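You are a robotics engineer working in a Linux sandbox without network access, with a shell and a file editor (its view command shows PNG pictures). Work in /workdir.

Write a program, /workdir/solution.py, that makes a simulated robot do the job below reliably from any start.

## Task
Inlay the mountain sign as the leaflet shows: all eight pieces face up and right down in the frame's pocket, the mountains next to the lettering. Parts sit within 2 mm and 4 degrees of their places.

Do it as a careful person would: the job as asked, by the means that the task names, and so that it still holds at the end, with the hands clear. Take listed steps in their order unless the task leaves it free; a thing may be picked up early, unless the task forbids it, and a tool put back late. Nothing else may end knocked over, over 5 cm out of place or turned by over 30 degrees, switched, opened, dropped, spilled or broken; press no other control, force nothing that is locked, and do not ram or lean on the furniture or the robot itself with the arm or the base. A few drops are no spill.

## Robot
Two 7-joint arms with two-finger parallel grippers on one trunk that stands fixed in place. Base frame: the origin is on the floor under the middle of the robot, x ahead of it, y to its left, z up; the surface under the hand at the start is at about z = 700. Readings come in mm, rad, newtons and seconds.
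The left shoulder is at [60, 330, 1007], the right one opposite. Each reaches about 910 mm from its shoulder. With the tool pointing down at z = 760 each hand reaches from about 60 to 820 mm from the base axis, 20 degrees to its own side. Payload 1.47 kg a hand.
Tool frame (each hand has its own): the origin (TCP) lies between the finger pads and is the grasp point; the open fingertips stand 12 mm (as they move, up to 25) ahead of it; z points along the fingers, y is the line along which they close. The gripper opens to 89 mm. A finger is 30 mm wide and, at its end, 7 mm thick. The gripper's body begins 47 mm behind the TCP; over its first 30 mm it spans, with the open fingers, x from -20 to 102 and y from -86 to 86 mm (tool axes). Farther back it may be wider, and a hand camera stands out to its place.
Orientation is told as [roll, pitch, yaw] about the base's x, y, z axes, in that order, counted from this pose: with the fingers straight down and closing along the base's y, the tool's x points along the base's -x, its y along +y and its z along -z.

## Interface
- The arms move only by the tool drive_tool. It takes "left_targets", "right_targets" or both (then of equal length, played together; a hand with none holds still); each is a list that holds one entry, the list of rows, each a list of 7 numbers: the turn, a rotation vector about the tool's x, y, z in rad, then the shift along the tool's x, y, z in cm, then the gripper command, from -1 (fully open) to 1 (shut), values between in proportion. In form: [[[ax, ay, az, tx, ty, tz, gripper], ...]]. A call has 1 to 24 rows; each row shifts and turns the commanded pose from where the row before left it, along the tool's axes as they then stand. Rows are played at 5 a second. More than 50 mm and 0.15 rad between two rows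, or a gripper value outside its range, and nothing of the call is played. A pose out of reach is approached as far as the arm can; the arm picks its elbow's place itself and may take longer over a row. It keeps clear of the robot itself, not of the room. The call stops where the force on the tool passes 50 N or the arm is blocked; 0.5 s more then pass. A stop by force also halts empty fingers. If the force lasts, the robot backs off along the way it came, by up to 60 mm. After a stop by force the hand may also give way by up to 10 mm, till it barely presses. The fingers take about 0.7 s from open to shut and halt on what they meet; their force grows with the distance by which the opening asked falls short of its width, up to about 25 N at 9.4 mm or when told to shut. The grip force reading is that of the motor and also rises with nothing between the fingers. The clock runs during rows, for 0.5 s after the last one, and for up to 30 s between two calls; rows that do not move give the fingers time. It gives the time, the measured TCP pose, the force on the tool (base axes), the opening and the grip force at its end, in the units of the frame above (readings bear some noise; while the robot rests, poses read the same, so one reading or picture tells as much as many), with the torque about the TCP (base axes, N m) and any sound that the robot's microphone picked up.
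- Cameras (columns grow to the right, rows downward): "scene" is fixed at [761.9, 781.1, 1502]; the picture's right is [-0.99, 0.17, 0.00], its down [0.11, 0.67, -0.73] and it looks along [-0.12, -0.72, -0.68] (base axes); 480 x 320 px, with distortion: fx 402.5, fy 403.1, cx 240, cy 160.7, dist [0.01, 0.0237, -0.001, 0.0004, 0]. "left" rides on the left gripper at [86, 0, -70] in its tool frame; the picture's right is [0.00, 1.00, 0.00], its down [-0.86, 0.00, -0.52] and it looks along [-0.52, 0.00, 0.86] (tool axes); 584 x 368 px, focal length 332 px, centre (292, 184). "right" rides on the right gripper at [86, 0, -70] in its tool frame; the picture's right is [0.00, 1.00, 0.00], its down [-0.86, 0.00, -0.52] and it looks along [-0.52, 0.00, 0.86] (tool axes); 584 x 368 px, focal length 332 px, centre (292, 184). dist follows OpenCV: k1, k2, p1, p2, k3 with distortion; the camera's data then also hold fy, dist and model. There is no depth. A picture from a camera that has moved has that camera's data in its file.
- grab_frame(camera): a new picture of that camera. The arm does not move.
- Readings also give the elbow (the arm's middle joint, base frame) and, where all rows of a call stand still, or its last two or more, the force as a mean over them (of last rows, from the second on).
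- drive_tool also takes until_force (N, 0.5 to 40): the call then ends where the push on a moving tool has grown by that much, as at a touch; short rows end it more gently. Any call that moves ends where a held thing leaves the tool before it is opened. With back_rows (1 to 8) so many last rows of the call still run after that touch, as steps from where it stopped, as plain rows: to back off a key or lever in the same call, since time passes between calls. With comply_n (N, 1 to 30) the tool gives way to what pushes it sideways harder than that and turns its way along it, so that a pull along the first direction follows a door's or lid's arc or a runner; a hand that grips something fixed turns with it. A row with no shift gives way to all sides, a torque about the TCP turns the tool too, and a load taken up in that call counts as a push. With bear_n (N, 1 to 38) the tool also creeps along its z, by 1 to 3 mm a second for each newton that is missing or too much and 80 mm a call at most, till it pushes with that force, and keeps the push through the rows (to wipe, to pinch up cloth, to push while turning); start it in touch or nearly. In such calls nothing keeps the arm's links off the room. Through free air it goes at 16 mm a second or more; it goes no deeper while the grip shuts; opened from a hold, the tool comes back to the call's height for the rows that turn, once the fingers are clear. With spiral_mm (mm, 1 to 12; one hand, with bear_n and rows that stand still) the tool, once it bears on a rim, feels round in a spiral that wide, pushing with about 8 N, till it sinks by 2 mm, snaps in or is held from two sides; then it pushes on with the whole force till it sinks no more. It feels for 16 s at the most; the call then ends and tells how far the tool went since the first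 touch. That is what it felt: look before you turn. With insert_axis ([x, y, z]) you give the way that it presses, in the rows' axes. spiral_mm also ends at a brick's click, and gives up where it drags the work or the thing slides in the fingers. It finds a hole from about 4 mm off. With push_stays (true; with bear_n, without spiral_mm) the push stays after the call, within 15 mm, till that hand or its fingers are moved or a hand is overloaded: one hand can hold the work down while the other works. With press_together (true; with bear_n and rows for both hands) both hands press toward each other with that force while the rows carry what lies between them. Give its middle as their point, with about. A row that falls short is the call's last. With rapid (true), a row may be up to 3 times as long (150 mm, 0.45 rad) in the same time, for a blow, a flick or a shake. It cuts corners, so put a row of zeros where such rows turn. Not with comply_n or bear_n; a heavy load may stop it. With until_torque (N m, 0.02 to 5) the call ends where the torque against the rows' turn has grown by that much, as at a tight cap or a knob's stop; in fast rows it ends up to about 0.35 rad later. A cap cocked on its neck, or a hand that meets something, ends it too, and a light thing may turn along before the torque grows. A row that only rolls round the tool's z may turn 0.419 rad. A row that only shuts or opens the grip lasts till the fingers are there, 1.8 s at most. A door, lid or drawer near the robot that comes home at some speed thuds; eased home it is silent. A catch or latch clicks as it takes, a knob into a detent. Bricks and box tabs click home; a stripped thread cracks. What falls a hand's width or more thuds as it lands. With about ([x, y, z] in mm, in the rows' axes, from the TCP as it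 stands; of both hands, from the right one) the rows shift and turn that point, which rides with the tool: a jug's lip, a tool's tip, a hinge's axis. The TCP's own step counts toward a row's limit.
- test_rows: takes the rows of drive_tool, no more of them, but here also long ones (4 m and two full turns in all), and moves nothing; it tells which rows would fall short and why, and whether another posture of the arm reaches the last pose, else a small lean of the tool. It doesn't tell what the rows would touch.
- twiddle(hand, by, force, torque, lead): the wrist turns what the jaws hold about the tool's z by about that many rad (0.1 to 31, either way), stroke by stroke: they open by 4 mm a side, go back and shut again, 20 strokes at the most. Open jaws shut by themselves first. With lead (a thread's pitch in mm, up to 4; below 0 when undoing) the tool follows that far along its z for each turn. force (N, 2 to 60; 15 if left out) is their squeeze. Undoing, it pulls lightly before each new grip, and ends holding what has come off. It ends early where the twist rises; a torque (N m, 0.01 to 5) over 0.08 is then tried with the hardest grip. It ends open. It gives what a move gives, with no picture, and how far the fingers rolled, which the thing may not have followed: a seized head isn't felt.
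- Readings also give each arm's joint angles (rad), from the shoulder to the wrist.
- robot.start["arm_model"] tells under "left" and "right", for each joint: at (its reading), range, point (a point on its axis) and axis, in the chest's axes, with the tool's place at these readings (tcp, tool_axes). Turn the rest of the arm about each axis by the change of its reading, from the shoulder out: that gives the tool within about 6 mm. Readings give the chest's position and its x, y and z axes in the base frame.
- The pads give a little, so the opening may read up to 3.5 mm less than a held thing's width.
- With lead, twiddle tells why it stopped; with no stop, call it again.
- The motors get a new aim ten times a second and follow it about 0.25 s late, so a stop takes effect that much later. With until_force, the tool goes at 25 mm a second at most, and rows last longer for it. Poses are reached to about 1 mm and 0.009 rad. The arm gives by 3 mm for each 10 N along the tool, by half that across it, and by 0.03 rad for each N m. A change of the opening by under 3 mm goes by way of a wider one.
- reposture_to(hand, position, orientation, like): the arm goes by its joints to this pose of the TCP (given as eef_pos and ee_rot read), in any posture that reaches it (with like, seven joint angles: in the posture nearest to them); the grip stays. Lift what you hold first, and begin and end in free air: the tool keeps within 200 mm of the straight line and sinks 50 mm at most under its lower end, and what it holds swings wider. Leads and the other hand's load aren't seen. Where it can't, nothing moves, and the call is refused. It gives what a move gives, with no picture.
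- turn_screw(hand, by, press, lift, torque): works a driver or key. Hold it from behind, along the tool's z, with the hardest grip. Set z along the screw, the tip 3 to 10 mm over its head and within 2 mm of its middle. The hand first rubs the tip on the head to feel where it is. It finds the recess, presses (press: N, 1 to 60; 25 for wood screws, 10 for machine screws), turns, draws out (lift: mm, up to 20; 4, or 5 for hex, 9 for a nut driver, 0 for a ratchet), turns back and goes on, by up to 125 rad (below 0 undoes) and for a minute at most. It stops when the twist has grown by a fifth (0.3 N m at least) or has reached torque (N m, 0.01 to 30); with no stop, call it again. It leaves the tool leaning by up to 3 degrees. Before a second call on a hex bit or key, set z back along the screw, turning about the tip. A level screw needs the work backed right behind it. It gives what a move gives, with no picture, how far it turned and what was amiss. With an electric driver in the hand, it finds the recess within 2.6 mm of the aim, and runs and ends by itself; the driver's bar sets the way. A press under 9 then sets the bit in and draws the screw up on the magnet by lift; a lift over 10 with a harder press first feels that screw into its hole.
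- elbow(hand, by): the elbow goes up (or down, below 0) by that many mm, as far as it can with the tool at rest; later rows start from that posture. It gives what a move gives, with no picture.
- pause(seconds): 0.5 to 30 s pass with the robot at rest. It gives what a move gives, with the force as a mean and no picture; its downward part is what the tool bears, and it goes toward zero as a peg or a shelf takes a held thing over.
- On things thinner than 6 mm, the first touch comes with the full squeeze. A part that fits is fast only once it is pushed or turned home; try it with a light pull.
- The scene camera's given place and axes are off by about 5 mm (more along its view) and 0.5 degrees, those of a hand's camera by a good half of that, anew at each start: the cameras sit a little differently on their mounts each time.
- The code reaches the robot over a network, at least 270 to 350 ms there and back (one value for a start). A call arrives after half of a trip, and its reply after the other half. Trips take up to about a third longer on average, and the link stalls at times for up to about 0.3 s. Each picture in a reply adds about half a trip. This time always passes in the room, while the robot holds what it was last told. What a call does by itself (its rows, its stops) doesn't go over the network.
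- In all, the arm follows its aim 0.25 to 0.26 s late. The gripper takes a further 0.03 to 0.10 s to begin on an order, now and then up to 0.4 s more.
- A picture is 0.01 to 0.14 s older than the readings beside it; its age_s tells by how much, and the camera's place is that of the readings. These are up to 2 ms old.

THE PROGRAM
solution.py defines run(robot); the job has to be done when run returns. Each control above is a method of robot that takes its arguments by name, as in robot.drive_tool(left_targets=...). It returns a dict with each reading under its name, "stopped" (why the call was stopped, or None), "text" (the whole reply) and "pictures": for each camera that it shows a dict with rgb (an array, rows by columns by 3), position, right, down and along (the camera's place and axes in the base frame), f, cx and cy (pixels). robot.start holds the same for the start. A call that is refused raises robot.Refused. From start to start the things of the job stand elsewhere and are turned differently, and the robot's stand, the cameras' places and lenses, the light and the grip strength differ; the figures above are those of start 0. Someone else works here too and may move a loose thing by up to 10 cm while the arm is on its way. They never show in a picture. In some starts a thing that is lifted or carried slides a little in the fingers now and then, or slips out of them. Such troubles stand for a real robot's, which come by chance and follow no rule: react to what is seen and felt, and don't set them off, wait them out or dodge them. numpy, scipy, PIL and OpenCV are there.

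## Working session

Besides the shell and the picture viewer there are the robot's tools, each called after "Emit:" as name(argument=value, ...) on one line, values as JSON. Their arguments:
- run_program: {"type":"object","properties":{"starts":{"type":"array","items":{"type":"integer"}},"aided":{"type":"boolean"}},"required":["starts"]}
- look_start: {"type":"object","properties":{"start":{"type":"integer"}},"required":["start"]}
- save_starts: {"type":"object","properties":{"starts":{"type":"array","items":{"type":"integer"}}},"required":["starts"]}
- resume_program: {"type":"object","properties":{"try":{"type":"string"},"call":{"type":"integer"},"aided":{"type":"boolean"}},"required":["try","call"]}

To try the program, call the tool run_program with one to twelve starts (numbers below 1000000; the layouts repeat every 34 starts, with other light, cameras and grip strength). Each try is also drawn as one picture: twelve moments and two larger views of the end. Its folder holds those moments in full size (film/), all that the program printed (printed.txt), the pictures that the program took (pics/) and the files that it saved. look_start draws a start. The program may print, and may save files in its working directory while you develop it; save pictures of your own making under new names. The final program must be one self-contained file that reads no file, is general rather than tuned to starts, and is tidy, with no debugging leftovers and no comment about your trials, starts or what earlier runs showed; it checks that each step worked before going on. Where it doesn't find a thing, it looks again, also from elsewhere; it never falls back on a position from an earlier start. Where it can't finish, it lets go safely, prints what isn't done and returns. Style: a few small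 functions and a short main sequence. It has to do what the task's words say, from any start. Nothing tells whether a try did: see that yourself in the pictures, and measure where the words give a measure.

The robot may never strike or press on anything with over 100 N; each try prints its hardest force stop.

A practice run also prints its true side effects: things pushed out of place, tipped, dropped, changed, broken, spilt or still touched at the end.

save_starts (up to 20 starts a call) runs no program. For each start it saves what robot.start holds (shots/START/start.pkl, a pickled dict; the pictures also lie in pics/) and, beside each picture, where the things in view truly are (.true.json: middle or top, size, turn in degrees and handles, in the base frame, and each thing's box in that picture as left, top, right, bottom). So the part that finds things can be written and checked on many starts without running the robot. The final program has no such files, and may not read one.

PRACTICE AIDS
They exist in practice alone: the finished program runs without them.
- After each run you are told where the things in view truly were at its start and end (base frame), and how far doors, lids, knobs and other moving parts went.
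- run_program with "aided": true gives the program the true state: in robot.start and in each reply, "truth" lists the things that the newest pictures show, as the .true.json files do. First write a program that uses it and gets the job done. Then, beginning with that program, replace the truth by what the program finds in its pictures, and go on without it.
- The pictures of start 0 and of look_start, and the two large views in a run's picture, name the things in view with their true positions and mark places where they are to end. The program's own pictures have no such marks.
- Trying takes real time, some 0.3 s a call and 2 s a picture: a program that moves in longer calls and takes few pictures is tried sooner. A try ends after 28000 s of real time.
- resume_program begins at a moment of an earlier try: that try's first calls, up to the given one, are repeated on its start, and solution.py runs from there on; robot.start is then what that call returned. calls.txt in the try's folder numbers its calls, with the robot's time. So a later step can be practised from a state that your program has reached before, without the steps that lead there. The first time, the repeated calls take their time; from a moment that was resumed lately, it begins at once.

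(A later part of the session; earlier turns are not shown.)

```bash
cd /workdir && cat src/f_work.py
```

```text
# ---------------------------------------------------------------- handling the pieces

# Offsets from each piece's slot along the frame's x and y: where it comes down beside its
# neighbours, and where it enters the pocket after easing them aside.
WAYS_IN = {False: [((1.5, 1.5), (1.2, 1.2)), ((8.0, 1.5), (-0.5, 1.5)),
                   ((8.0, 1.5), (-0.7, 1.5)), ((8.0, 1.5), (-1.0, 1.5))],
           True: [((-5.0, 4.0), (0.9, -0.7)), ((4.0, 7.0), (0.3, -1.1)),
                  ((3.5, 7.0), (0.0, -1.1)), ((5.0, 3.5), (-0.6, -0.6))]}
SNUG = (-0.5, -0.6)                                     # where a mountain is let go
HELD = np.array([1, 1, 0.2, 0.01, 0.003, 0.003])        # spreads of a piece that sits fast
SLID = np.array([10, 1, 6, 0.01, 0.3, 0.01])            # and of one that slides, in tool axes


def track(thing, pose, view, spread):
    """The pose of a thing that is where it is expected, or nearly so."""
    fits = [fit(thing, pose, [view], spread, (4, 3, 2), within=1.3)]
    if fits[0][1] < 0.8:
        fits.append(fit(thing, pose, [view], spread, (24, 12, 6, 4, 3, 2), within=1.3))
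    found, support = max(fits, key=lambda f: f[1] + 0.08 * (f is fits[0]))
    log("  track", thing.name, [f[1] for f in fits], inverse(pose) @ found)
    if support < (0.45 if apart(fits[0][0], fits[-1][0])[0] < 0.5 else 0.6):
        raise Trouble(f"the {thing.name} is not where it was")
    return found


def watch(arm):
    """See how the piece sits in the fingers. Returns the view."""
    view, piece = arm.look(), arm.load
    expected = view.hand @ inverse(piece.grasp)
    pose, support = fit(piece, expected, [view], HELD, (4, 3, 2))
    log("  watch", piece.name, support, inverse(expected) @ pose)
    if support < 0.75:
        slid, other = fit(piece, expected, [view], SLID, (24, 12, 6, 4, 3, 2), axes=piece.grasp)
        moved = np.abs(view.project(slid, piece.corners) - view.project(pose, piece.corners)).max()
        log("  slid?", other, moved, inverse(expected) @ slid)
        if other > support + 0.15 and (moved > 4 or support < 0.5):
            pose, support = slid, other
    if support < 0.35:
        raise Trouble(f"the {piece.name} sits badly in the fingers")
    piece.pose, piece.grasp = pose, inverse(pose) @ view.hand
    return view


def feasible(bench, piece, plan):
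    """Whether there is a clear way through a plan, and the robot says that it gets through."""
    arm, take = plan.arm, piece.pose @ plan.grasp
    leave = (bench.frame.pose @ piece.slot if plan.goal is None else plan.goal) @ plan.grasp
    arrive = overhead(arm, leave) if plan.goal is None else lifted(leave)
    come, tight = route(bench, arm, arm.pose, arm.roll, hover(take), plan.gap)
    if not tight:
        carry, tight = route(bench, arm, lifted(take), arm.posture(take)[1], arrive, plan.width,
                             apply(inverse(plan.grasp), piece.shell))
    return not tight and arm.can_follow([come, [take], [lifted(take), *carry], [leave]])


def choose_plan(bench, piece):
    """The first plan that is feasible. A piece is fetched once to avoid a strained pinch."""
    bench.refresh(without=piece)
    handy, strained = direct_plans(bench, piece, 0, 1.5), direct_plans(bench, piece, 1.5, np.inf)
    fetch = fetch_plans(bench, piece)
    for plan in itertools.chain(handy, *(strained, fetch) if piece.awkward else (fetch, strained)):
        bench.refresh()
        ready(bench, plan.arm)
        bench.refresh(without=piece)
        log("PLAN", piece.name, plan.arm.side, plan.cost, plan.width, plan.gap, plan.grasp, plan.goal)
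        if feasible(bench, piece, plan):
            return plan
    return None


def pick(bench, piece, plan):
    def aim():
        if slant(piece.pose) < 0.01:
            view = arm.look().behind([], bench.tall).among(bench.relief)
            piece.pose = track(piece, piece.pose, view, FLAT)
        return piece.pose @ plan.grasp

    arm = plan.arm
    arm.gap = plan.gap
    bench.failed.append(piece.pose @ plan.grasp)        # until the piece is held
    travel(bench, arm, hover(piece.pose @ plan.grasp))
    pose = aim()
    if arm.feel(pose, TOUCH) and arm.feel(pose, TOUCH):
        log("met", inverse(pose) @ arm.pose, arm.read("wrist_force"))
        arm.move(hover(pose))
        raise Trouble(f"the fingers met something beside the {piece.name}")
    pose = aim()                        # shutting on a piece that has moved would fling it away
    arm.settle(pose)
    held = arm.close_on(plan.width)
    plan.origin, piece.grasp = piece.pose, inverse(piece.pose) @ arm.pose
    log("gripped", arm.read("finger_gap"), plan.width, inverse(plan.grasp) @ piece.grasp, arm.read("wrist_force"))
    if not held or arm.pose[2, 3] > pose[2, 3] + 1.5:
        arm.grip(plan.gap)
        arm.move(hover(pose))
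        raise Trouble(f"the fingers missed the {piece.name}")
    bench.failed.pop()
    arm.load, piece.pressed = piece, False
    clear = shift(z=10 if piece.pose[2, 3] > bench.level + 5 else 2) @ pose
    arm.follow(glide(arm.pose, clear, step=12) + glide(clear, lifted(clear), step=12))
    watch(arm)


def lay(bench, plan, place):
    """Set the held piece down on the table and let go of it."""
    arm, piece = plan.arm, plan.arm.load
    pose = place @ piece.grasp
    travel(bench, arm, lifted(pose))
    if not arm.feel(shift(z=6) @ pose, TOUCH):
        arm.feel(shift(z=-4) @ pose, TOUCH, step=1.0)
    log("laid", inverse(place) @ arm.pose @ inverse(piece.grasp))
    if arm.pose[2, 3] > pose[2, 3] + 12:
        arm.move(hover(pose))
        bench.others = np.r_[bench.others, apply(place, piece.face[::5] * [1, 1, 0.6])]
        raise Trouble(f"something lies where the {piece.name} was to be laid")
    piece.pose = place
    arm.grip(plan.gap)
    arm.move(hover(arm.pose))


def put_aside(bench, plan):
    """Lay the held piece down wherever there is room."""
    piece = plan.arm.load
    bench.refresh(without=piece)
    places = (resting_place(bench, piece, plan, attitude)
              for group in attitudes(piece, plan.origin) for attitude in group)
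    lay(bench, plan, next((place for place in places if place is not None), plan.origin))


def insert(bench, arm):
    """Start the held piece into its slot and let go of it there."""
    def hand(offset, height):
        """The hand's pose with the piece's underside so high over the frame's face."""
        return bench.frame.pose @ shift(*offset, RIM - FLOOR + height) @ piece.slot @ piece.grasp

    def look():
        """Check the grip, and the frame's place unless something hides its edges."""
        view = watch(arm).behind([piece, *bench.inlaid], bench.tall)
        if len(edge_points(bench.frame, bench.frame.pose, view, True)[0]) >= 12:
            bench.frame.pose = track(bench.frame, bench.frame.pose, view, SETTLED)
        bench.refresh(without=piece)

    def where():
        return inverse(hand((0, 0), 0) @ inverse(piece.grasp)) @ arm.pose @ inverse(piece.grasp), arm.lowest - face, arm.read("wrist_force"), bool(arm.reading["stopped"])

    piece = arm.load
    # The fingertips come down as far as the left neighbour's face, if there is one.
    face = bench.level + FLOOR + piece.height - (0 if piece.strip else PINCH - 2)
    beside, first = np.array(WAYS_IN[piece.sky][piece.strip])
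    x, y = 1.2 * unit(first - beside)
    travel(bench, arm, overhead(arm, hand(beside, FLOOR - RIM)))
    for aim in first + [(0, 0), (x, y), (x - y, y + x), (x + y, y - x)]:
        look()
        arm.move(hand(beside, 20))
        arm.settle(hand(beside, 20))
        if arm.feel(shift(z=-17) @ arm.pose, TOUCH, step=3.0):
            beside = 1.7 * beside
        else:
            look()
            arm.feel(hand(aim, 2), 2 * TOUCH, step=1.5)
            arm.settle(hand(aim, 2))
            log("aimed", *where())
            arm.feel(shift(z=face - 1.5 - arm.lowest) @ arm.pose, 1.5 * TOUCH, step=1.0)
        log("entered", *where())
        if arm.lowest < face + 0.7 or arm.pose[2, 3] < hand(aim, -2)[2, 3]:
            step = (0, 0) if piece.sky else hand(SNUG, 0)[:2, 3] - arm.pose[:2, 3]
            ease = 1 if arm.read("wrist_force")[2] > 3 else 0
            arm.feel(shift(*step, ease) @ arm.pose, TOUCH, step=1.0)
            log("rested", *where())
            piece.pose = bench.frame.pose @ piece.slot
            arm.grip(WIDTH + 7)
            return arm.move(shift(z=14) @ arm.pose)
        arm.move(shift(z=hand(aim, 22)[2, 3] - arm.pose[2, 3]) @ arm.pose)
    raise Trouble(f"the {piece.name} does not go into its slot")


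def drag(arm, step):
    """Slide what lies under the fingertips along, bearing lightly on it."""
    arm.drive(glide(arm.pose, shift(*step) @ arm.pose, step=2.0), rest=3, bear_n=TOUCH)


def press(bench, arm, piece):
    """Push a piece home with the shut fingertips, and feel that it is right down."""
    spot, slot = np.array([0, 4 * piece.sky, piece.height]), bench.frame.pose @ piece.slot
    bench.refresh(without=piece)
    start, home = apply(piece.pose, spot), apply(slot, spot)
    height = touch(bench, arm, start, 16) + start[2] - home[2]
    off = np.linalg.norm((home - start)[:2])
    slide = height > -1.5 and off > (1 if height > 1.5 else 2.5)
    if slide:
        drag(arm, (home - start)[:2] * (1 + 1 / off))
        log("slid", height, arm.lowest - home[2], arm.read("wrist_force"))
    piece.pressed, piece.inlaid = True, abs(height) < 1.5 and not slide
    arm.move(overhead(arm, arm.pose))
    if not piece.inlaid:
        raise Trouble(f"the {piece.name} is not seen to be right home")


def nudge(bench, piece):
    """Drag a piece that the fingers cannot get round to where there is more room."""
    arm = nearest_arm(bench, piece.pose[:3, 3])
    ready(bench, arm)
    bench.refresh(without=piece)
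    body, step = apply(piece.pose, piece.shell), way_out(bench, piece)
    middle = body.mean(0) + np.r_[6 * unit(step), 0]
    middle[2] = body[np.hypot(*(body - middle)[:, :2].T) < 12, 2].max()
    log("nudge", piece.name, step)
    if abs(touch(bench, arm, middle, 16)) < 8:
        drag(arm, step)
        piece.pose = shift(*step) @ piece.pose
    arm.move(overhead(arm, arm.pose))
    seek(bench, piece)


def draw_frame(bench, plan):
    """Take the frame by its rim, slide it to the plan's goal, and see where it has come to."""
    arm, frame = plan.arm, bench.frame
    bench.slides += 1
    bench.refresh()
    ready(bench, arm)
    arm.gap, pose = plan.gap, frame.pose @ plan.grasp
    log("DRAW", plan.goal, frame.pose, arm.side, plan.cost, plan.gap, plan.grasp)
    bench.failed.append(pose)           # until the rim is held
    travel(bench, arm, hover(pose))
    if not arm.feel(pose, TOUCH):
        arm.settle(pose)
        if arm.close_on(plan.width):
            bench.failed.pop()
            start = arm.pose
            arm.feel(shift(*(plan.goal - frame.pose)[:2, 3]) @ start, 3 * TOUCH, step=3.0)
            log("drawn", arm.pose, arm.read("wrist_force"), arm.reading["stopped"])
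            frame.pose = shift(*(arm.pose - start)[:2, 3]) @ frame.pose
        arm.grip(plan.gap)
    arm.move(hover(arm.pose))
    overview(bench, 300)


def advance(bench, piece):
    """Inlay a piece, or first bring it to a place from where that can be done."""
    distance, angle = apart(piece.pose, bench.frame.pose @ piece.slot)
    if distance < (2.5 if piece.pressed else 9) and angle < 0.3:
        return press(bench, bench.active, piece)
    plan = frame_plan(bench) if bench.slides < 4 else None
    if plan is not None:
        return draw_frame(bench, plan)
    bench.plan = plan = choose_plan(bench, piece)
    if plan is None:
        return nudge(bench, piece)
    pick(bench, piece, plan)
    if plan.goal is None:
        insert(bench, plan.arm)
        press(bench, plan.arm, piece)
    else:
        piece.awkward.append(plan.origin)
        lay(bench, plan, plan.goal)
        if slant(plan.goal) > 0.05:
            seek(bench, piece)


def inspect(bench):
    """Look at the sign, and take back the tick from each piece that does not show in its slot."""
    views = overview(bench, 300)
    for piece in bench.inlaid:
        bench.refresh(without=piece)
        for view in views:
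            pose, support = fit(piece, piece.pose, [view.among(bench.relief)], FLAT, (4, 3, 2),
                                within=1.3)
            colour = sample(view.masks[piece.colour], view.project(pose, piece.face)).mean()
            log("inspect", piece.name, support, colour, inverse(piece.pose) @ pose)
            piece.inlaid = support > 0.4 and colour > 0.6 and apart(pose, piece.pose)[0] < 4
        piece.pressed = False


def free_hand(bench):
    """Draw the working hand back, and lay down what it holds."""
    for arm in bench.arms:
        if arm.pose[2, 3] < bench.level + 90:
            arm.feel(raised(arm, arm.pose @ shift(z=-20), arm.pose[2, 3] + 30), 3 * TOUCH)
        if arm.load:
            put_aside(bench, bench.plan)


def recover(bench):
    free_hand(bench)
    if bench.due:
        seek(bench, bench.due)


def persist(robot, step, remedy, tries):
    """Call step until it returns without trouble, with the remedy in between.

    A picture that shows too little to compute with counts as trouble too.
    """
    for attempt in range(tries):
        try:
            if attempt:
                remedy()
            return step()
        except (Trouble, robot.Refused, ValueError, cv2.error) as trouble:
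            print(f"Looking again: {trouble}.")
    raise Trouble("too many tries")


def inlay(bench):
    """Inlay the piece that is due, if there is one."""
    piece = bench.due
    for _ in range(6):
        if piece is None or piece is not bench.due:
            return
        if piece.pose is None:
            raise Trouble(f"the {piece.name} has to be found first")
        advance(bench, piece)
    raise Trouble(f"the {piece.name} cannot be brought to a handy place")


def inlay_all(robot, bench):
    for _ in 2 * bench.pieces:
        persist(robot, lambda: inlay(bench), lambda: recover(bench), 10)


def withdraw(bench):
    free_hand(bench)
    bench.refresh()
    if bench.active:
        park(bench, bench.active)


def run(robot):
    bench = Bench(robot)
    try:
        persist(robot, lambda: survey(bench), lambda: free_hand(bench), 4)
        inlay_all(robot, bench)
        persist(robot, lambda: inspect(bench), lambda: free_hand(bench), 3)
        inlay_all(robot, bench)
    except Trouble as trouble:
        print(f"Giving up: {trouble}.")
    try:
        persist(robot, lambda: withdraw(bench), lambda: None, 3)
    except Trouble:
        print("Not done: the hand could not be drawn back.")
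    for piece in bench.pieces:
        if not piece.inlaid:
            print(f"Not done: the {piece.name} is not inlaid.")
```

```bash
cd /workdir && cat dev/brief.sh; grep -n -i -B12 -A25 "missed" runs/050_start159/log.txt | cut -c1-260 | head -150
```

```text
#!/bin/sh
# one line per event of some runs
for r in "$@"; do echo "== $r"; grep -E "Looking again|DRAW|TIGHT|UNTWIST|nudge|STOP|Not done|Giving|located|PLAN|FLIP|LETGO|EMPTY|NUDGE|slid |laid|test:" /workdir/runs/$r/log.txt | grep -v "on purpose\|STOP.*left the tool" | sed -E 's/(blue|brown|red) (sky|mountain) piece /\2/; s/Looking again/!!/; s/mountain/M/; s/sky/S/' | awk '{ if ($3=="located") {print $1,"loc",$4,$5,$6,$9,$10,$11,$12,$13} else if ($3=="PLAN"||$3=="FLIP") {print $1,$3,$4,$5,$6,$7,$8,($NF=="None"?"slot":"table " $(NF-4) " " $(NF-1) " " $NF)} else if ($3=="laid") {print "laid",$4,$5,$6} else print substr($0,1,120) }' | tr '\n' '|' | cut -c1-4500; echo; done
92-[182 341s]   track frame [1.00] <0.2 0.2 0.0 yaw -0.0 tilt 0.0,-0.0>
93-[186 348s] aimed <-0.6 1.9 2.3 yaw 0.2 tilt 0.0,-0.1> 4.33 [-0.10 -0.10 -1.20] False
94-[187 350s] entered <-0.9 2.0 -1.9 yaw 0.3 tilt -0.1,-0.1> 0.14 [-1.10 0.70 2.80] False
95-[188 352s] rested <-0.7 0.5 -1.9 yaw 0.1 tilt -0.1,0.0> 0.17 [0.60 -2.40 2.90] False
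96-[192 360s] touched -0.12 [0.50 0.00 0.30] stopped in row 13 (left hand): the force on the tool changed by as muc
97-[194 372s]   at left <312.0 349.8 1038.8 az 179.9 z -0.00,-0.00> stretch 331 roll 0.08/-0.18 q [ 0.4 -0.8 -0.3  2.5 -0.2  1.5  0.2]
98-[195 373s] PLAN red mountain piece 4 right 2.98 75.72 89.00 <3.7 8.3 32.5 az -157.5 z -0.39,-0.16> <575.8 169.2 699.5 yaw -130.2 tilt 0.0,0.0>
99-[198 383s]   at right <698.1 -37.3 786.1 az 71.3 z 0.13,0.40> stretch 566 roll 1.86/1.97 q [0.2 0.9 0.2 1.4 0.3 0.6 2. ]
100-[199 383s]   track red mountain piece 4 [0.92] <-1.1 -0.9 -0.0 yaw 0.7 tilt 0.0,-0.0>
101-[201 388s]   track red mountain piece 4 [0.81] <-1.2 -0.7 -0.0 yaw -0.6 tilt -0.0,-0.0>
102-[203 391s]   gentle 1.78 6.20
103-[204 393s] gripped 75.50 75.72 <-1.1 -0.3 -1.3 yaw -0.3 tilt -0.4,-0.0> [-0.30 -0.40 0.30]
104:Looking again: the fingers missed the red mountain piece 4.
105-[209 403s]   at right <546.2 -196.0 955.5 az 74.8 z 0.00,0.00> stretch 470 roll 2.11/2.11 q [ 0.2  0.1  0.1  1.9 -0.   1.1  2.1]
106-[210 403s] frame [0.86 0.86 0.00 0.00] <573.8 -89.3 699.5 yaw -130.2 tilt 0.0,-0.0>
107-[212 409s]   at right <689.2 0.9 901.2 az 164.8 z 0.37,-0.10> stretch 582 roll 1.03/1.10 q [ 0.4  0.7  0.2  1.3 -0.5  0.9  1.1]
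108-[215 414s]   at right <684.2 -82.5 880.5 az 75.1 z 0.04,0.14> stretch 585 roll 2.11/2.15 q [0.3 0.7 0.1 1.3 0.1 1.  2.2]
109-[219 418s]     rank 2.74 2.74 2.74 2.74
110-[219 418s] located red mountain piece 4 2.74 0.78 <702.6 -5.4 699.5 yaw -130.5 tilt -0.0,-0.0> <-204.7 62.0 -13.0 yaw -0.3 tilt -0.0,0.0>
111-[219 418s] found blue sky piece 3 0.92 <638.5 90.6 699.5 yaw -11.1 tilt -0.0,0.0>
112-[219 418s] found blue sky piece 2 0.87 <630.0 218.6 699.5 yaw -130.8 tilt 0.0,-0.0>
113-[219 418s] found blue sky piece 1 0.85 <476.1 74.5 699.5 yaw -131.7 tilt 0.0,-0.0>
114-[219 418s] PLAN red mountain piece 4 right 2.82 76.59 89.00 <3.5 8.4 31.9 az -150.0 z -0.30,-0.17> <551.8 145.2 699.5 yaw -130.2 tilt 0.0,0.0>
115-[221 438s]   at right <701.4 -33.8 786.0 az 79.0 z 0.06,0.34> stretch 588 roll 1.86/1.98 q [0.2 0.9 0.2 1.3 0.2 0.8 2. ]
116-[222 438s]   track red mountain piece 4 [0.93] <-1.1 -0.8 -0.0 yaw -0.4 tilt 0.0,0.0>
117-[224 443s]   track red mountain piece 4 [0.92] <-0.4 -0.4 -0.0 yaw -0.2 tilt 0.0,-0.0>
118-[226 446s]   gentle 1.71 7.10
119-[227 448s] gripped 76.30 76.59 <-0.1 -0.1 0.2 yaw -0.2 tilt -0.0,0.0> [0.30 -0.40 1.20]
120-[229 450s]   watch red mountain piece 4 0.77 <-0.6 -0.3 0.2 yaw -0.0 tilt 0.0,-0.1>
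121-[230 456s]   at right <552.5 125.6 765.4 az 80.1 z 0.06,0.33> stretch 537 roll 2.12/2.29 q [0.5 0.8 0.2 1.6 0.1 0.5 2.3]
122-[232 462s] laid <0.1 -0.0 -0.5 yaw 0.1 tilt -0.1,-0.2>
123-[234 465s] PLAN red mountain piece 4 right 0.03 39.70 57.70 <2.5 -9.2 42.6 az 90.0 z 0.00,0.00> None
124-[237 475s]   at right <542.2 149.1 802.7 az -40.4 z -0.00,-0.01> stretch 606 roll -1.65/-1.34 q [ 0.4  1.1  0.8  1.1 -0.7  1.2 -1.3]
125-[239 476s]   track red mountain piece 4 [1.00] <2.8 2.3 0.0 yaw 0.3 tilt -0.0,-0.0>
126-[241 481s]   track red mountain piece 4 [0.80] <0.4 -1.0 0.0 yaw -0.1 tilt 0.0,0.0>
127-[244 486s]   gentle 1.80 7.40
128-[245 487s] gripped 39.50 39.70 <0.3 -0.7 -0.6 yaw -0.2 tilt -0.1,-0.0> [-0.30 0.10 0.50]
129-[247 490s]   watch red mountain piece 4 0.68 <0.7 1.0 0.1 yaw -0.0 tilt 0.0,0.6>
--
146-[273 550s]   at left <535.4 96.4 900.2 az -164.6 z 0.19,0.05> stretch 438 roll -0.90/-0.90 q [ 0.5  0.2 -0.   2.1 -0.2  0.8  0.9]
147-[276 555s]   at left <514.4 173.8 882.9 az -90.1 z 0.00,-0.15> stretch 411 roll -1.72/-1.70 q [ 0.4  0.1 -0.1  2.2  0.2  0.8  1.7]
148-[280 558s]     rank 1.98 1.77 1.77 1.77
149-[280 558s] located blue sky piece 1 1.98 0.64 <506.5 92.8 729.4 az -132.0 z 0.23,-0.46> <-33.6 -203.6 17.0 az -1.7 z 0.20,0.47>
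150-[280 558s] found blue sky piece 3 0.88 <639.0 90.7 699.4 yaw -11.1 tilt 0.0,-0.0>
151-[280 558s] found blue sky piece 4 0.84 <509.3 87.0 699.4 yaw -131.8 tilt 0.0,0.0>
152-[280 558s] found blue sky piece 2 0.75 <630.5 217.5 699.4 yaw -132.1 tilt -0.0,0.0>
153-[280 558s] PLAN blue sky piece 1 left 0.79 39.70 57.70 <2.7 14.2 -11.3 yaw 90.0 tilt 22.9,0.0> <563.8 157.2 717.4 az -127.5 z 0.00,-0.00>
154-[282 576s]   at left <519.7 106.2 803.8 az 139.2 z -0.09,-0.22> stretch 438 roll 0.60/0.49 q [ 0.1  0.4  0.3  2.1  0.2  0.7 -0.5]
155-[287 585s]   gentle -0.10 0.20
156-[288 587s]   gentle -0.20 0.10
157-[288 587s] gripped 33.50 39.70 <0.2 0.5 -0.3 yaw -0.1 tilt 0.0,0.1> [-0.50 -0.90 -0.20]
158:Looking again: the fingers missed the blue sky piece 1.
159-[292 596s]   at left <478.7 -145.3 956.2 az 30.0 z -0.00,0.00> stretch 592 roll 1.77/1.58 q [ 0.5  0.7  0.6  1.2 -0.4  1.3 -1.6]
160-[293 596s] frame [0.93 0.00 0.00] <573.8 -89.4 699.4 yaw -130.4 tilt 0.0,-0.0>
161-[295 601s]   at left <512.9 70.6 900.8 az 104.9 z 0.06,-0.19> stretch 432 roll 0.97/0.91 q [ 0.   0.2  0.4  2.1  0.1  0.8 -0.9]
162-[298 606s]   at left <433.7 50.0 882.5 az 30.0 z 0.12,0.08> stretch 398 roll 1.79/1.74 q [ 0.1  0.1  0.6  2.2 -0.3  0.8 -1.7]
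163-[302 609s]     rank 1.18 0.92 0.66
164-[302 609s] located blue sky piece 1 1.18 0.71 <637.1 88.6 699.4 yaw -11.0 tilt 0.0,0.0> <-114.0 -101.7 -13.0 yaw 119.3 tilt 0.0,-0.0>
165-[302 609s] found blue sky piece 3 0.91 <638.9 90.7 699.4 yaw -10.7 tilt 0.0,0.0>
166-[302 609s] found blue sky piece 2 0.88 <630.9 218.0 699.4 yaw -132.1 tilt -0.0,0.0>
167-[302 609s] found blue sky piece 4 0.81 <508.7 85.2 699.4 yaw -131.3 tilt -0.0,-0.0>
168-[304 619s]   at left <575.0 -112.9 901.1 az 90.0 z -0.00,-0.19> stretch 588 roll 0.98/0.87 q [ 0.5  0.7  0.3  1.3 -0.   1.  -0.9]
169-[307 624s]   at left <500.5 -131.6 880.4 az 30.1 z 0.13,0.07> stretch 565 roll 1.68/1.54 q [ 0.6  0.7  0.4  1.4 -0.4  1.1 -1.5]
170-[310 627s]   at left <520.8 -89.9 923.2 az -0.2 z -0.10,0.01> stretch 591 roll 2.45/2.26 q [ 0.4  0.7  0.5  1.2 -0.3  1.4 -2.3]
171-[311 627s]     rank 1.57 1.22 0.61
172-[311 627s] located blue sky piece 1 1.57 0.78 <359.5 -106.8 699.4 yaw -150.9 tilt 0.0,-0.0> <214.7 -186.7 -13.0 yaw -20.5 tilt -0.0,0.0>
173-[311 627s] found blue sky piece 3 0.95 <639.0 91.8 699.4 yaw -11.1 tilt -0.0,0.0>
174-[311 627s] found blue sky piece 4 0.85 <508.1 86.0 699.4 yaw -129.9 tilt -0.0,-0.0>
175-[313 636s]   at left <420.2 24.7 900.0 az 105.5 z 0.05,-0.19> stretch 378 roll 0.76/0.78 q [ 0.3 -0.   0.4  2.3  0.2  0.7 -0.8]
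176-[316 641s]   at left <332.1 23.5 881.9 az 14.9 z 0.14,0.04> stretch 340 roll 1.85/1.90 q [ 0.4 -0.1  0.5  2.5 -0.1  0.7 -1.9]
177-[320 645s]     rank 2.76 2.76 2.76 2.76
178-[320 645s] located blue sky piece 1 2.76 0.81 <360.1 -107.1 699.4 yaw -150.6 tilt -0.0,0.0> <214.5 -186.0 -13.0 yaw -20.2 tilt -0.0,0.0>
179-[320 645s] found blue sky piece 3 0.92 <640.5 91.5 699.4 yaw -10.3 tilt 0.0,0.0>
180-[320 645s] found blue sky piece 4 0.90 <508.9 85.4 699.4 yaw -130.8 tilt -0.0,0.0>
181-[320 645s] found blue sky piece 2 0.89 <631.1 218.6 699.4 yaw -131.9 tilt -0.0,-0.0>
182-[320 645s] PLAN blue sky piece 1 left 0.63 39.70 57.70 <2.7 13.5 38.5 az -90.0 z -0.00,0.14> None
183-[322 661s]   at left <358.7 -111.3 796.1 az 119.1 z 0.07,-0.12> stretch 425 roll 0.10/0.03 q [ 0.8  0.4  0.1  2.1 -0.1  0.5 -0. ]
```

```bash
cd /workdir && grep -n -E "found|Looking|located" runs/050_start159/log.txt | cut -c1-200 | head -30; sed -n 130,146p runs/050_start159/log.txt | cut -c1-220; ls runs/050_start159 runs/050_start159/film
```

```text
16:[83 130s] found blue sky piece 2 0.89 <629.8 217.4 699.4 yaw -132.0 tilt -0.0,-0.0>
17:[83 130s] found brown mountain piece 3 0.88 <438.2 1.1 699.4 yaw -113.8 tilt 0.0,-0.0>
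18:[83 130s] found blue sky piece 4 0.87 <471.4 72.3 699.4 yaw -131.7 tilt 0.0,-0.0>
19:[83 130s] found red mountain piece 4 0.82 <702.6 -5.1 699.4 yaw -130.6 tilt 0.0,0.0>
20:[83 130s] found brown mountain piece 1 0.82 <449.2 -190.8 699.4 yaw -109.8 tilt 0.0,-0.0>
21:[83 130s] found blue sky piece 1 0.82 <359.8 -106.5 699.4 yaw -150.6 tilt -0.0,-0.0>
22:[83 130s] found blue sky piece 3 0.81 <638.5 90.6 699.4 yaw -11.3 tilt 0.0,-0.0>
23:[83 130s] found red mountain piece 2 0.81 <542.2 136.7 699.4 yaw -149.9 tilt 0.0,0.0>
44:Looking again: the red mountain piece 2 is not where it was.
50:[133 242s] located red mountain piece 2 2.94 0.89 <588.2 165.9 699.4 yaw -150.3 tilt -0.0,0.0> <-183.2 -141.9 -13.0 yaw -20.0 tilt -0.0,0.0>
51:[133 242s] found blue sky piece 4 0.93 <471.6 72.0 699.4 yaw -132.0 tilt 0.0,0.0>
52:[133 242s] found brown mountain piece 3 0.92 <438.8 0.3 699.4 yaw -113.6 tilt 0.0,0.0>
53:[133 242s] found blue sky piece 3 0.91 <638.5 90.4 699.4 yaw -10.7 tilt 0.0,0.0>
54:[133 242s] found red mountain piece 4 0.89 <702.9 -5.5 699.4 yaw -131.5 tilt -0.0,-0.0>
55:[133 242s] found blue sky piece 2 0.84 <630.3 217.5 699.4 yaw -131.9 tilt -0.0,0.0>
104:Looking again: the fingers missed the red mountain piece 4.
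110:[219 418s] located red mountain piece 4 2.74 0.78 <702.6 -5.4 699.5 yaw -130.5 tilt -0.0,-0.0> <-204.7 62.0 -13.0 yaw -0.3 tilt -0.0,0.0>
111:[219 418s] found blue sky piece 3 0.92 <638.5 90.6 699.5 yaw -11.1 tilt -0.0,0.0>
112:[219 418s] found blue sky piece 2 0.87 <630.0 218.6 699.5 yaw -130.8 tilt 0.0,-0.0>
113:[219 418s] found blue sky piece 1 0.85 <476.1 74.5 699.5 yaw -131.7 tilt 0.0,-0.0>
149:[280 558s] located blue sky piece 1 1.98 0.64 <506.5 92.8 729.4 az -132.0 z 0.23,-0.46> <-33.6 -203.6 17.0 az -1.7 z 0.20,0.47>
150:[280 558s] found blue sky piece 3 0.88 <639.0 90.7 699.4 yaw -11.1 tilt 0.0,-0.0>
151:[280 558s] found blue sky piece 4 0.84 <509.3 87.0 699.4 yaw -131.8 tilt 0.0,0.0>
152:[280 558s] found blue sky piece 2 0.75 <630.5 217.5 699.4 yaw -132.1 tilt -0.0,0.0>
158:Looking again: the fingers missed the blue sky piece 1.
164:[302 609s] located blue sky piece 1 1.18 0.71 <637.1 88.6 699.4 yaw -11.0 tilt 0.0,0.0> <-114.0 -101.7 -13.0 yaw 119.3 tilt 0.0,-0.0>
165:[302 609s] found blue sky piece 3 0.91 <638.9 90.7 699.4 yaw -10.7 tilt 0.0,0.0>
166:[302 609s] found blue sky piece 2 0.88 <630.9 218.0 699.4 yaw -132.1 tilt -0.0,0.0>
167:[302 609s] found blue sky piece 4 0.81 <508.7 85.2 699.4 yaw -131.3 tilt -0.0,-0.0>
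172:[311 627s] located blue sky piece 1 1.57 0.78 <359.5 -106.8 699.4 yaw -150.9 tilt 0.0,-0.0> <214.7 -186.7 -13.0 yaw -20.5 tilt -0.0,0.0>
[247 490s]   slid? 0.93 1.87 <0.5 1.7 -0.0 yaw -0.0 tilt 0.1,1.5>
[248 494s]   at right <507.8 -122.2 787.1 az -40.2 z -0.00,0.00> stretch 419 roll -2.01/-1.84 q [ 0.   0.4  0.4  2.1 -0.2  0.7 -1.8]
[249 494s]   watch red mountain piece 4 0.78 <-0.0 0.2 0.0 yaw 0.0 tilt 0.0,0.3>
[249 494s]   track frame [1.00] <0.8 1.1 -0.0 yaw 0.1 tilt -0.0,-0.0>
[253 500s]   watch red mountain piece 4 0.85 <-0.1 0.1 0.0 yaw -0.0 tilt 0.0,0.1>
[253 500s]   track frame [1.00] <0.1 -0.1 -0.0 yaw -0.3 tilt 0.0,-0.0>
[254 503s] aimed <-1.1 0.7 2.2 yaw 0.0 tilt 0.0,-0.3> 4.52 [1.00 -0.40 -0.20] False
[255 506s] entered <-1.2 0.6 -2.4 yaw 0.0 tilt -0.2,-0.1> -0.04 [-0.40 -0.80 3.30] False
[256 508s] rested <-0.2 0.1 -2.1 yaw -0.2 tilt -0.1,-0.1> 0.26 [2.70 -2.00 0.70] False
[260 516s] touched -0.09 [0.00 -0.30 0.30] stopped in row 13 (right hand): the force on the tool changed by as mu
[262 523s]   at right <311.3 -346.4 1039.4 az -89.7 z -0.00,0.00> stretch 330 roll -1.64/-1.73 q [-0.2 -0.8  0.1  2.5  0.1  1.5 -1.7]
[263 524s] nudge blue sky piece 1 [36.96 15.31]
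[264 528s]   at left <481.7 78.3 758.1 az 146.8 z -0.00,0.00> stretch 416 roll 0.04/-0.07 q [ 0.3  0.4  0.2  2.2 -0.2  0.6  0.1]
[265 532s] touched -0.02 [0.10 0.70 0.10] stopped in row 12 (left hand): the force on the tool changed by as muc
[270 545s]   at left <628.0 5.3 957.6 az -120.2 z 0.00,-0.00> stretch 610 roll -1.56/-1.54 q [ 0.6  0.7 -0.1  1.1  0.   1.4  1.5]
[271 545s] frame [0.89 0.46 0.00] <573.0 -90.0 699.4 yaw -130.3 tilt 0.0,-0.0>
[273 550s]   at left <535.4 96.4 900.2 az -164.6 z 0.19,0.05> stretch 438 roll -0.90/-0.90 q [ 0.5  0.2 -0.   2.1 -0.2  0.8  0.9]
runs/050_start159:
calls.txt
dbg.pkl
film
film.png
log.txt
pics
printed.txt
solution.py

runs/050_start159/film:
00_0s.png
01_25s.png
02_69s.png
03_107s.png
04_155s.png
05_194s.png
06_274s.png
07_344s.png
08_438s.png
09_545s.png
10_752s.png
11_859s.png
```

```bash
cd /workdir && cat src/a_model.py src/c_arm.py
```

```text
"""Inlay the mountain sign: four mountains, then four sky pieces, left to right.

Lengths are in mm, angles in rad, poses are 4 x 4 matrices. A thing's own axes are those
of the finished sign: x along the lettering, y toward the sky, z up from its underside.
"""
import contextlib
import copy
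import functools
import itertools

import cv2
import numpy as np
from scipy.ndimage import gaussian_filter1d, map_coordinates
from scipy.spatial import cKDTree
from scipy.spatial.transform import Rotation

TABLE = 700.0
RIM, FLOOR = 21.0, 13.0             # heights of the frame's face and of its pocket's floor
POCKET = (-80.3, -43.3, 80.3, 62.3)
RIDGE = (32, 74, 46, 66, 30)        # the skyline over the pocket's lower edge, strip by strip
STRIP, PICTURE, KERF, BEVEL = 40.0, 105.0, 0.15, 0.8


class Trouble(Exception):
    """A step did not work out."""


# ---------------------------------------------------------------- poses and shapes

def shift(x=0.0, y=0.0, z=0.0):
    pose = np.eye(4)
    pose[:3, 3] = x, y, z
    return pose


def turn(x=0.0, y=0.0, z=0.0):
    pose = np.eye(4)
    pose[:3, :3] = cv2.Rodrigues(np.array([x, y, z], float))[0]
    return pose


def twist(six):
    return shift(*six[:3]) @ turn(*six[3:])


def inverse(pose):
    return np.linalg.inv(pose)


def apply(pose, points):
    return points @ pose[:3, :3].T + pose[:3, 3]


def apply_each(poses, points):
    return points @ poses[:, :3, :3].transpose(0, 2, 1) + poses[:, None, :3, 3]


def rotvec(pose):
    return Rotation.from_matrix(pose[:3, :3]).as_rotvec()


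def unit(v):
    return v / (np.linalg.norm(v, axis=-1, keepdims=True) + 1e-12)


def around(count):
    """So many angles, spread evenly over a full turn."""
    return np.arange(count) * 2 * np.pi / count


def heading(pose):
    return np.arctan2(pose[1, 0], pose[0, 0])


def slant(pose):
    """Angle between a thing's z axis and the vertical."""
    return np.arccos(np.clip(pose[2, 2], -1, 1))


def apart(a, b):
    """Distance and angle between two poses."""
    between = inverse(a) @ b
    return np.linalg.norm(between[:3, 3]), np.linalg.norm(rotvec(between))


def alike(a, b, distance, angle):
    return bool(np.less(apart(a, b), (distance, angle)).all())


def rectangle(x0, y0, x1, y1):
    return np.array([(x0, y0), (x1, y0), (x1, y1), (x0, y1)], float)


def at_height(outline, z):
    return np.c_[outline, np.full(len(outline), z)]


def sides(outline):
    """Start, end and outward normal of each side of a counter-clockwise outline."""
    ends = np.roll(outline, -1, axis=0)
    return list(zip(outline, ends, unit((ends - outline)[:, ::-1] * [1, -1])))


def inset(outline, by):
    normals = np.array([n for _, _, n in sides(outline)])
    before = np.roll(normals, 1, axis=0)
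    return outline - by * (normals + before) / (1 + (normals * before).sum(1))[:, None]


def tipped(thing, angle):
    """The turns that tip a thing over each of its sides by an angle."""
    return [turn(-angle * y, angle * x) for _, _, (x, y) in sides(thing.outline)]


class Thing:
    """An upright prism of one colour, with the pose at which it was last seen."""

    def __init__(self, name, colour, outline, height, rounding):
        self.name, self.colour, self.outline, self.height = name, colour, outline, height
        self.rounding = rounding
        self.corners = np.r_[at_height(outline, 0), at_height(outline, height)]
        self.pose = None
        self.edges = []                     # start, end and the normals of the two faces
        core, up = sides(inset(outline, rounding)), np.array([0, 0, 1.0])
        for (a, b, n), (_, _, before) in zip(core, core[-1:] + core[:-1]):
            low, high = at_height([a, b], rounding), at_height([a, b], height - rounding)
            n, before = np.r_[n, 0], np.r_[before, 0]
            self.edges += [(*high, up, n), (*low, -up, n), (low[0], high[0], before, n)]
        self.lips = []                      # the sharp edges round a pocket
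        self.peak = None                    # the corner under a snow cap
        xs, ys = (np.arange(lo + 2, hi, 4.0) for lo, hi in zip(outline.min(0), outline.max(0)))
        grid = np.array([p for p in itertools.product(xs, ys)
                         if all((p - a) @ n < 0 for a, _, n in sides(outline))])
        rim = np.concatenate([np.linspace(a, b, int(np.linalg.norm(b - a) / 3))
                              for a, b, _ in sides(outline)])
        self.face = at_height(grid, height)
        self.skin = np.concatenate([self.face] + [at_height(rim, z)
                                                  for z in np.arange(height, 0, -7)])

    def snowy(self, points):
        if self.peak is None:
            return np.zeros(len(points), bool)
        return (np.linalg.norm(points - self.peak, axis=1) < 20) & (points[:, 2] > self.height - 1)


class Frame(Thing):
    def __init__(self):
        super().__init__("frame", "maple", rectangle(-98, -80, 98, 80), RIM, rounding=2.0)
        up = np.array([0, 0, 1.0])
        self.lips = [(*at_height([a, b], RIM), up, -np.r_[n, 0])
                     for a, b, n in sides(rectangle(*POCKET))]
        sunken = ((self.skin[:, :2] > POCKET[:2]) & (self.skin[:, :2] < POCKET[2:])).all(axis=1)
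        self.skin[sunken, 2] = FLOOR


class Piece(Thing):
    def __init__(self, strip, sky):
        left, right = RIDGE[strip:strip + 2]
        if sky:
            shape = [(0, left), (STRIP, right), (STRIP, PICTURE), (0, PICTURE)]
        else:
            shape = [(0, 0), (STRIP, 0), (STRIP, right), (0, left)]
        shape = inset(np.array(shape, float), KERF) + [strip * STRIP - 80, -43]
        moments = cv2.moments(shape.astype(np.float32))
        middle = np.array([moments["m10"], moments["m01"]]) / moments["m00"]
        colour = "blue" if sky else ("brown", "red")[strip % 2]
        name = f"{colour} {'sky' if sky else 'mountain'} piece {strip + 1}"
        super().__init__(name, colour, shape - middle, 18.0 if sky else 24.0, BEVEL)
        self.strip, self.sky = strip, sky
        self.slot = shift(*middle, FLOOR)   # its place in the frame
        if not sky:
            self.peak = np.r_[max(self.outline, key=lambda p: p[1]), self.height]
        self.shell = np.r_[self.skin, self.face * [1, 1, 0]][::2]
        self.grasp = None                   # the tool's pose in its axes while it is held
        self.awkward = []                   # poses from which it had to be fetched away
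        self.pressed = self.inlaid = False


# ---------------------------------------------------------------- the arms

UPPER_ARM, FOREARM, FOREARM_KINK, WRIST_OFFSET, TOOL_LENGTH = 297.7, 351.2, 0.222, 76.0, 246.6
EASY_STRETCH, WORK_STRETCH, FULL_STRETCH = 630.0, 635.0, 642.0      # from shoulder to wrist
ROLL_LIMIT = 2.75
OPEN, SHUT = 89.0, 0.0
YAW_STEP = np.radians(0.5)          # the arm takes its aim in such steps, and in whole mm
TOUCH = 4.0                         # newtons
HIGH = 1030.0                       # the hands pass over everything at this height


def tool(azimuth, lean=0.0):
    """Fingers down, the camera looking along the azimuth, the tips swung that way by lean."""
    return turn(z=azimuth) @ turn(y=-lean) @ np.diag([-1.0, 1, -1, 1])


def fingertip(gap):
    """How far the fingertips stand ahead of the TCP: they move on arcs."""
    return np.sqrt(55 ** 2 - (gap / 2 - 9) ** 2) - 29.3


def hand_boxes(gap):
    """Boxes round the hand and its finger at y > 0, as lower and upper corners in tool axes."""
    tip, inner = fingertip(gap), gap / 2
    return np.array([[(-15, inner, tip - 17), (15, inner + 7.5, tip)],
                     [(-16, inner, tip - 45), (16, inner + 14, tip - 17)],
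                     [(-20, 0, tip - 110), (20, inner + 38, tip - 45)],
                     [(20, -20, -115), (103, 20, -47)],
                     [(-42, -55, -150), (42, 55, -77)],
                     [(-48, -48, -290), (48, 48, -150)]])


def box_distance(boxes, points):
    """Distances to the nearest box. The last two, the gripper's body and the wrist, are round."""
    radii = np.r_[np.zeros(len(boxes) - 2), 25, 48][:, None]
    beyond = np.maximum(boxes[:, None, 0] - points, points - boxes[:, None, 1])
    flat = beyond[..., :2] + radii[..., None]
    across = np.linalg.norm(np.maximum(flat, 0), axis=2) + np.minimum(flat.max(2), 0) - radii
    outside = np.hypot(np.maximum(across, 0), np.maximum(beyond[..., 2], 0))
    return (outside + np.minimum(np.maximum(across, beyond[..., 2]), 0)).min(0)


def glide(start, end, laps=0, step=40.0):
    """Poses on a straight line, eased in and out, with so many extra turns about the tool."""
    axis = np.cross(start[:3, 2], end[:3, 2])
    swing = unit(axis) * np.arctan2(np.linalg.norm(axis), start[:3, 2] @ end[:3, 2])
    spin = heading(inverse(turn(*swing) @ start) @ end) + 2 * np.pi * laps
    way = end[:3, 3] - start[:3, 3]
    rows = max(np.linalg.norm(way) / step, np.hypot(spin, np.linalg.norm(swing)) / 0.14)
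    shares = np.ones(max(1, int(np.ceil(rows))))
    shares = np.r_[0.5, shares, 0.5] if rows > 1 else shares
    poses = []
    for share in np.cumsum(shares) / shares.sum():
        pose = turn(*swing * share) @ start @ turn(z=spin * share)
        pose[:3, 3] = start[:3, 3] + way * share
        poses.append(pose)
    return poses


class Arm:
    def __init__(self, robot, side):
        self.robot, self.side = robot, side
        self.reading = robot.start
        self.gap = OPEN                     # the opening last asked for
        self.shoulder = (np.array(robot.start["chest position"])
                         + robot.start["arm_model"][side]["point"][0])
        self.given_mount = inverse(self.pose) @ camera_pose(robot.start["pictures"][side])
        self.mount = self.given_mount       # refined by calibrate()
        self.white = None                   # the table's colour as the camera shows it
        self.calibrated = False
        self.load = None                    # the piece in the fingers

    def read(self, name):
        return self.reading[f"{self.side}_{name}"]

    @property
    def pose(self):
        pose = shift(*self.read("eef_pos"))
        pose[:3, :3] = Rotation.from_euler("xyz", self.read("ee_rot")).as_matrix()
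        return pose @ tool(0)

    @property
    def roll(self):
        """The last joint's angle about the tool's z."""
        return self.read("joint angles")[6] * (1 if self.side == "right" else -1)

    @property
    def slump(self):
        """How far the arm's posture is from the planned one, told by the last joint."""
        return abs(self.roll - self.posture(self.pose)[1])

    @property
    def twisted(self):
        """Whether the shoulder or the wrist is turning over."""
        angles = self.read("joint angles")
        return abs(angles[2]) > 1.2 or angles[5] < 0.15 or self.slump > 0.6

    @property
    def holding(self):
        return self.gap == SHUT and self.read("finger_gap") > 10

    @property
    def span(self):
        """The opening that the fingers have on the next move."""
        return self.read("finger_gap") if self.load else self.gap

    @property
    def lowest(self):
        """The height of the fingertips' lowest corner."""
        tip = fingertip(self.read("finger_gap"))
        return apply(self.pose, np.array([(-15, 0, tip), (15, 0, tip)]))[:, 2].min()

    def posture(self, pose):
        """Stretch from shoulder to wrist, last joint's angle, wrist and forearm, elbow up."""
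        x, _, z, tcp = pose[:3].T
        flange = tcp - TOOL_LENGTH * z
        forearm = unit(flange - self.shoulder)
        for _ in range(3):
            outward = unit(forearm - (forearm @ z) * z)
            wrist = flange - WRIST_OFFSET * outward
            stretch = np.linalg.norm(wrist - self.shoulder)
            line = (wrist - self.shoulder) / stretch
            cosine = (stretch ** 2 + FOREARM ** 2 - UPPER_ARM ** 2) / (2 * stretch * FOREARM)
            bend = np.arccos(min(cosine, 1)) + FOREARM_KINK
            forearm = line * np.cos(bend) - unit([0, 0, 1] - line * line[2]) * np.sin(bend)
        return stretch, np.arctan2(-outward @ pose[:3, 1], outward @ x), wrist, forearm

    def reaches(self, pose, limit=EASY_STRETCH):
        stretch, roll, _, forearm = self.posture(pose)
        parts = apply(pose, np.array([(0, 0, 0), (100, 0, -80), (0, 0, -TOOL_LENGTH)]))
        return (260 < stretch < limit and abs(roll) < ROLL_LIMIT and forearm @ pose[:3, 2] < 0.93
                and parts[:, 0].min() > self.shoulder[0] + 140)

    def works_at(self, pose):
        """Whether the arm reaches a pose well enough for fine work, and can rise from there."""
        return self.reaches(pose, WORK_STRETCH) and self.reaches(shift(z=40) @ pose, FULL_STRETCH)

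    def line(self, start, roll, end, step=40.0):
        """A glide that turns the way the last joint allows, and that joint's angle at its end."""
        rolls = np.unwrap([roll] + [self.posture(p)[1] for p in [start] + glide(start, end)])
        final = self.posture(end)[1]
        return glide(start, end, round((final - rolls[-1]) / (2 * np.pi)), step), final

    def rows(self, poses):
        grip = 1 - 2 * self.gap / OPEN
        steps = [inverse(a) @ b for a, b in zip([self.pose] + poses, poses)]
        return [[*map(float, rotvec(s)), *map(float, s[:3, 3] / 10), float(grip)] for s in steps]

    def can_follow(self, legs):
        """Ask the robot whether it gets through these paths, one after the other."""
        shares = np.linspace(0, 1, 24 // len(legs) + 1)[1:]
        poses = [leg[k] for leg in legs
                 for k in np.unique((shares * len(leg) - 1).clip(0).astype(int))]
        reply = self.robot.test_rows(**{f"{self.side}_targets": [self.rows(poses)]})
        return "short" not in reply["text"]

    def drive(self, poses, rest=0, **options):
        """Go through the poses. Returns why the robot stopped early, or None."""
        rows = self.rows(poses + poses[-1:] * rest)
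        for first in range(0, len(rows), 24):
            targets = {f"{self.side}_targets": [rows[first:first + 24]]}
            self.reading = self.robot.drive_tool(**targets, **options)
            lost = "left the tool" in (self.reading["stopped"] or "") or not self.holding
            if self.load and lost:
                self.load.pose = self.pose @ inverse(self.load.grasp)
                self.load.pose[2, 3] = TABLE
                name, self.load = self.load.name, None
                raise Trouble(f"the {name} slipped out of the fingers")
            if self.reading["stopped"]:
                break
        return self.reading["stopped"]

    def follow(self, poses, **options):
        """Go through free air."""
        start = self.pose
        stopped = self.drive(poses, rest=2, **options)
        if stopped and options:
            passed = np.argmin([np.dot(apart(self.pose, pose), (1, 200)) for pose in poses])
            self.drive(glide(self.pose, ([start, start] + poses)[passed]))
        if stopped or not alike(self.pose, poses[-1], 10, 0.08):
            raise Trouble(stopped or f"the {self.side} arm fell short")

    def raise_elbow(self):
        if self.slump > 0.2:
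            self.reading = self.robot.elbow(hand=self.side, by=200)

    def unwind(self, pose):
        """Go by the joints to a pose with the fingers down just ahead of the shoulder, or near."""
        roll = self.posture(pose)[1] * (1 if self.side == "right" else -1)
        for ahead in (0, 60, 120):
            with contextlib.suppress(self.robot.Refused):
                self.reading = self.robot.reposture_to(
                    hand=self.side, position=(shift(x=ahead) @ pose)[:3, 3].tolist(),
                    orientation=[0, 0, float(heading(pose @ tool(0)))],
                    like=[0, -0.8, 0, 2.5, 0, 1.5, float(roll)])
                return
        raise Trouble(f"the {self.side} arm cannot be unwound")

    def move(self, pose, step=15.0):
        self.follow(glide(self.pose, pose, step=step))

    def feel(self, pose, force, step=4.0):
        """Go slowly toward a pose and stop at a touch. Returns whether something stopped it."""
        return bool(self.drive(glide(self.pose, pose, step=step), until_force=force))

    def settle(self, pose):
        """Bring what is under the fingertips as near as the arm's whole steps allow."""
        below = np.array([0, 0, 35.0])
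        for _ in range(3):
            now = self.pose
            yaw = YAW_STEP * np.round(0.85 * heading(pose @ inverse(now)) / YAW_STEP)
            now[:3, :3] = turn(z=yaw)[:3, :3] @ now[:3, :3]
            step = np.round((apply(pose, below) - apply(now, below)) * [0.85, 0.85, 0.75])
            if not (yaw or step.any()):
                break
            self.drive([shift(*step) @ now])

    def grip(self, gap):
        self.gap, self.load = gap, None
        self.drive([self.pose], rest=1)

    def close_on(self, width):
        """Grip something so wide, hard only once it is felt. Returns whether it is held."""
        for gap in (width - 2, width - 6):
            self.grip(gap)
            log("  gentle", self.read("finger_gap") - gap, self.read("grip_force"))
            if self.read("wrist_force")[2] > 1.5 * TOUCH:
                break                       # a fingertip stands on something
            if self.read("finger_gap") > gap + 1:
                self.grip(SHUT)
                return -5 < self.read("finger_gap") - width < 3
        return False

    def look(self):
        view = View(self, self.robot.grab_frame(camera=self.side)["pictures"][self.side])
        if not self.calibrated:
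            self.white = table_white(view.rgb)
        return view
```

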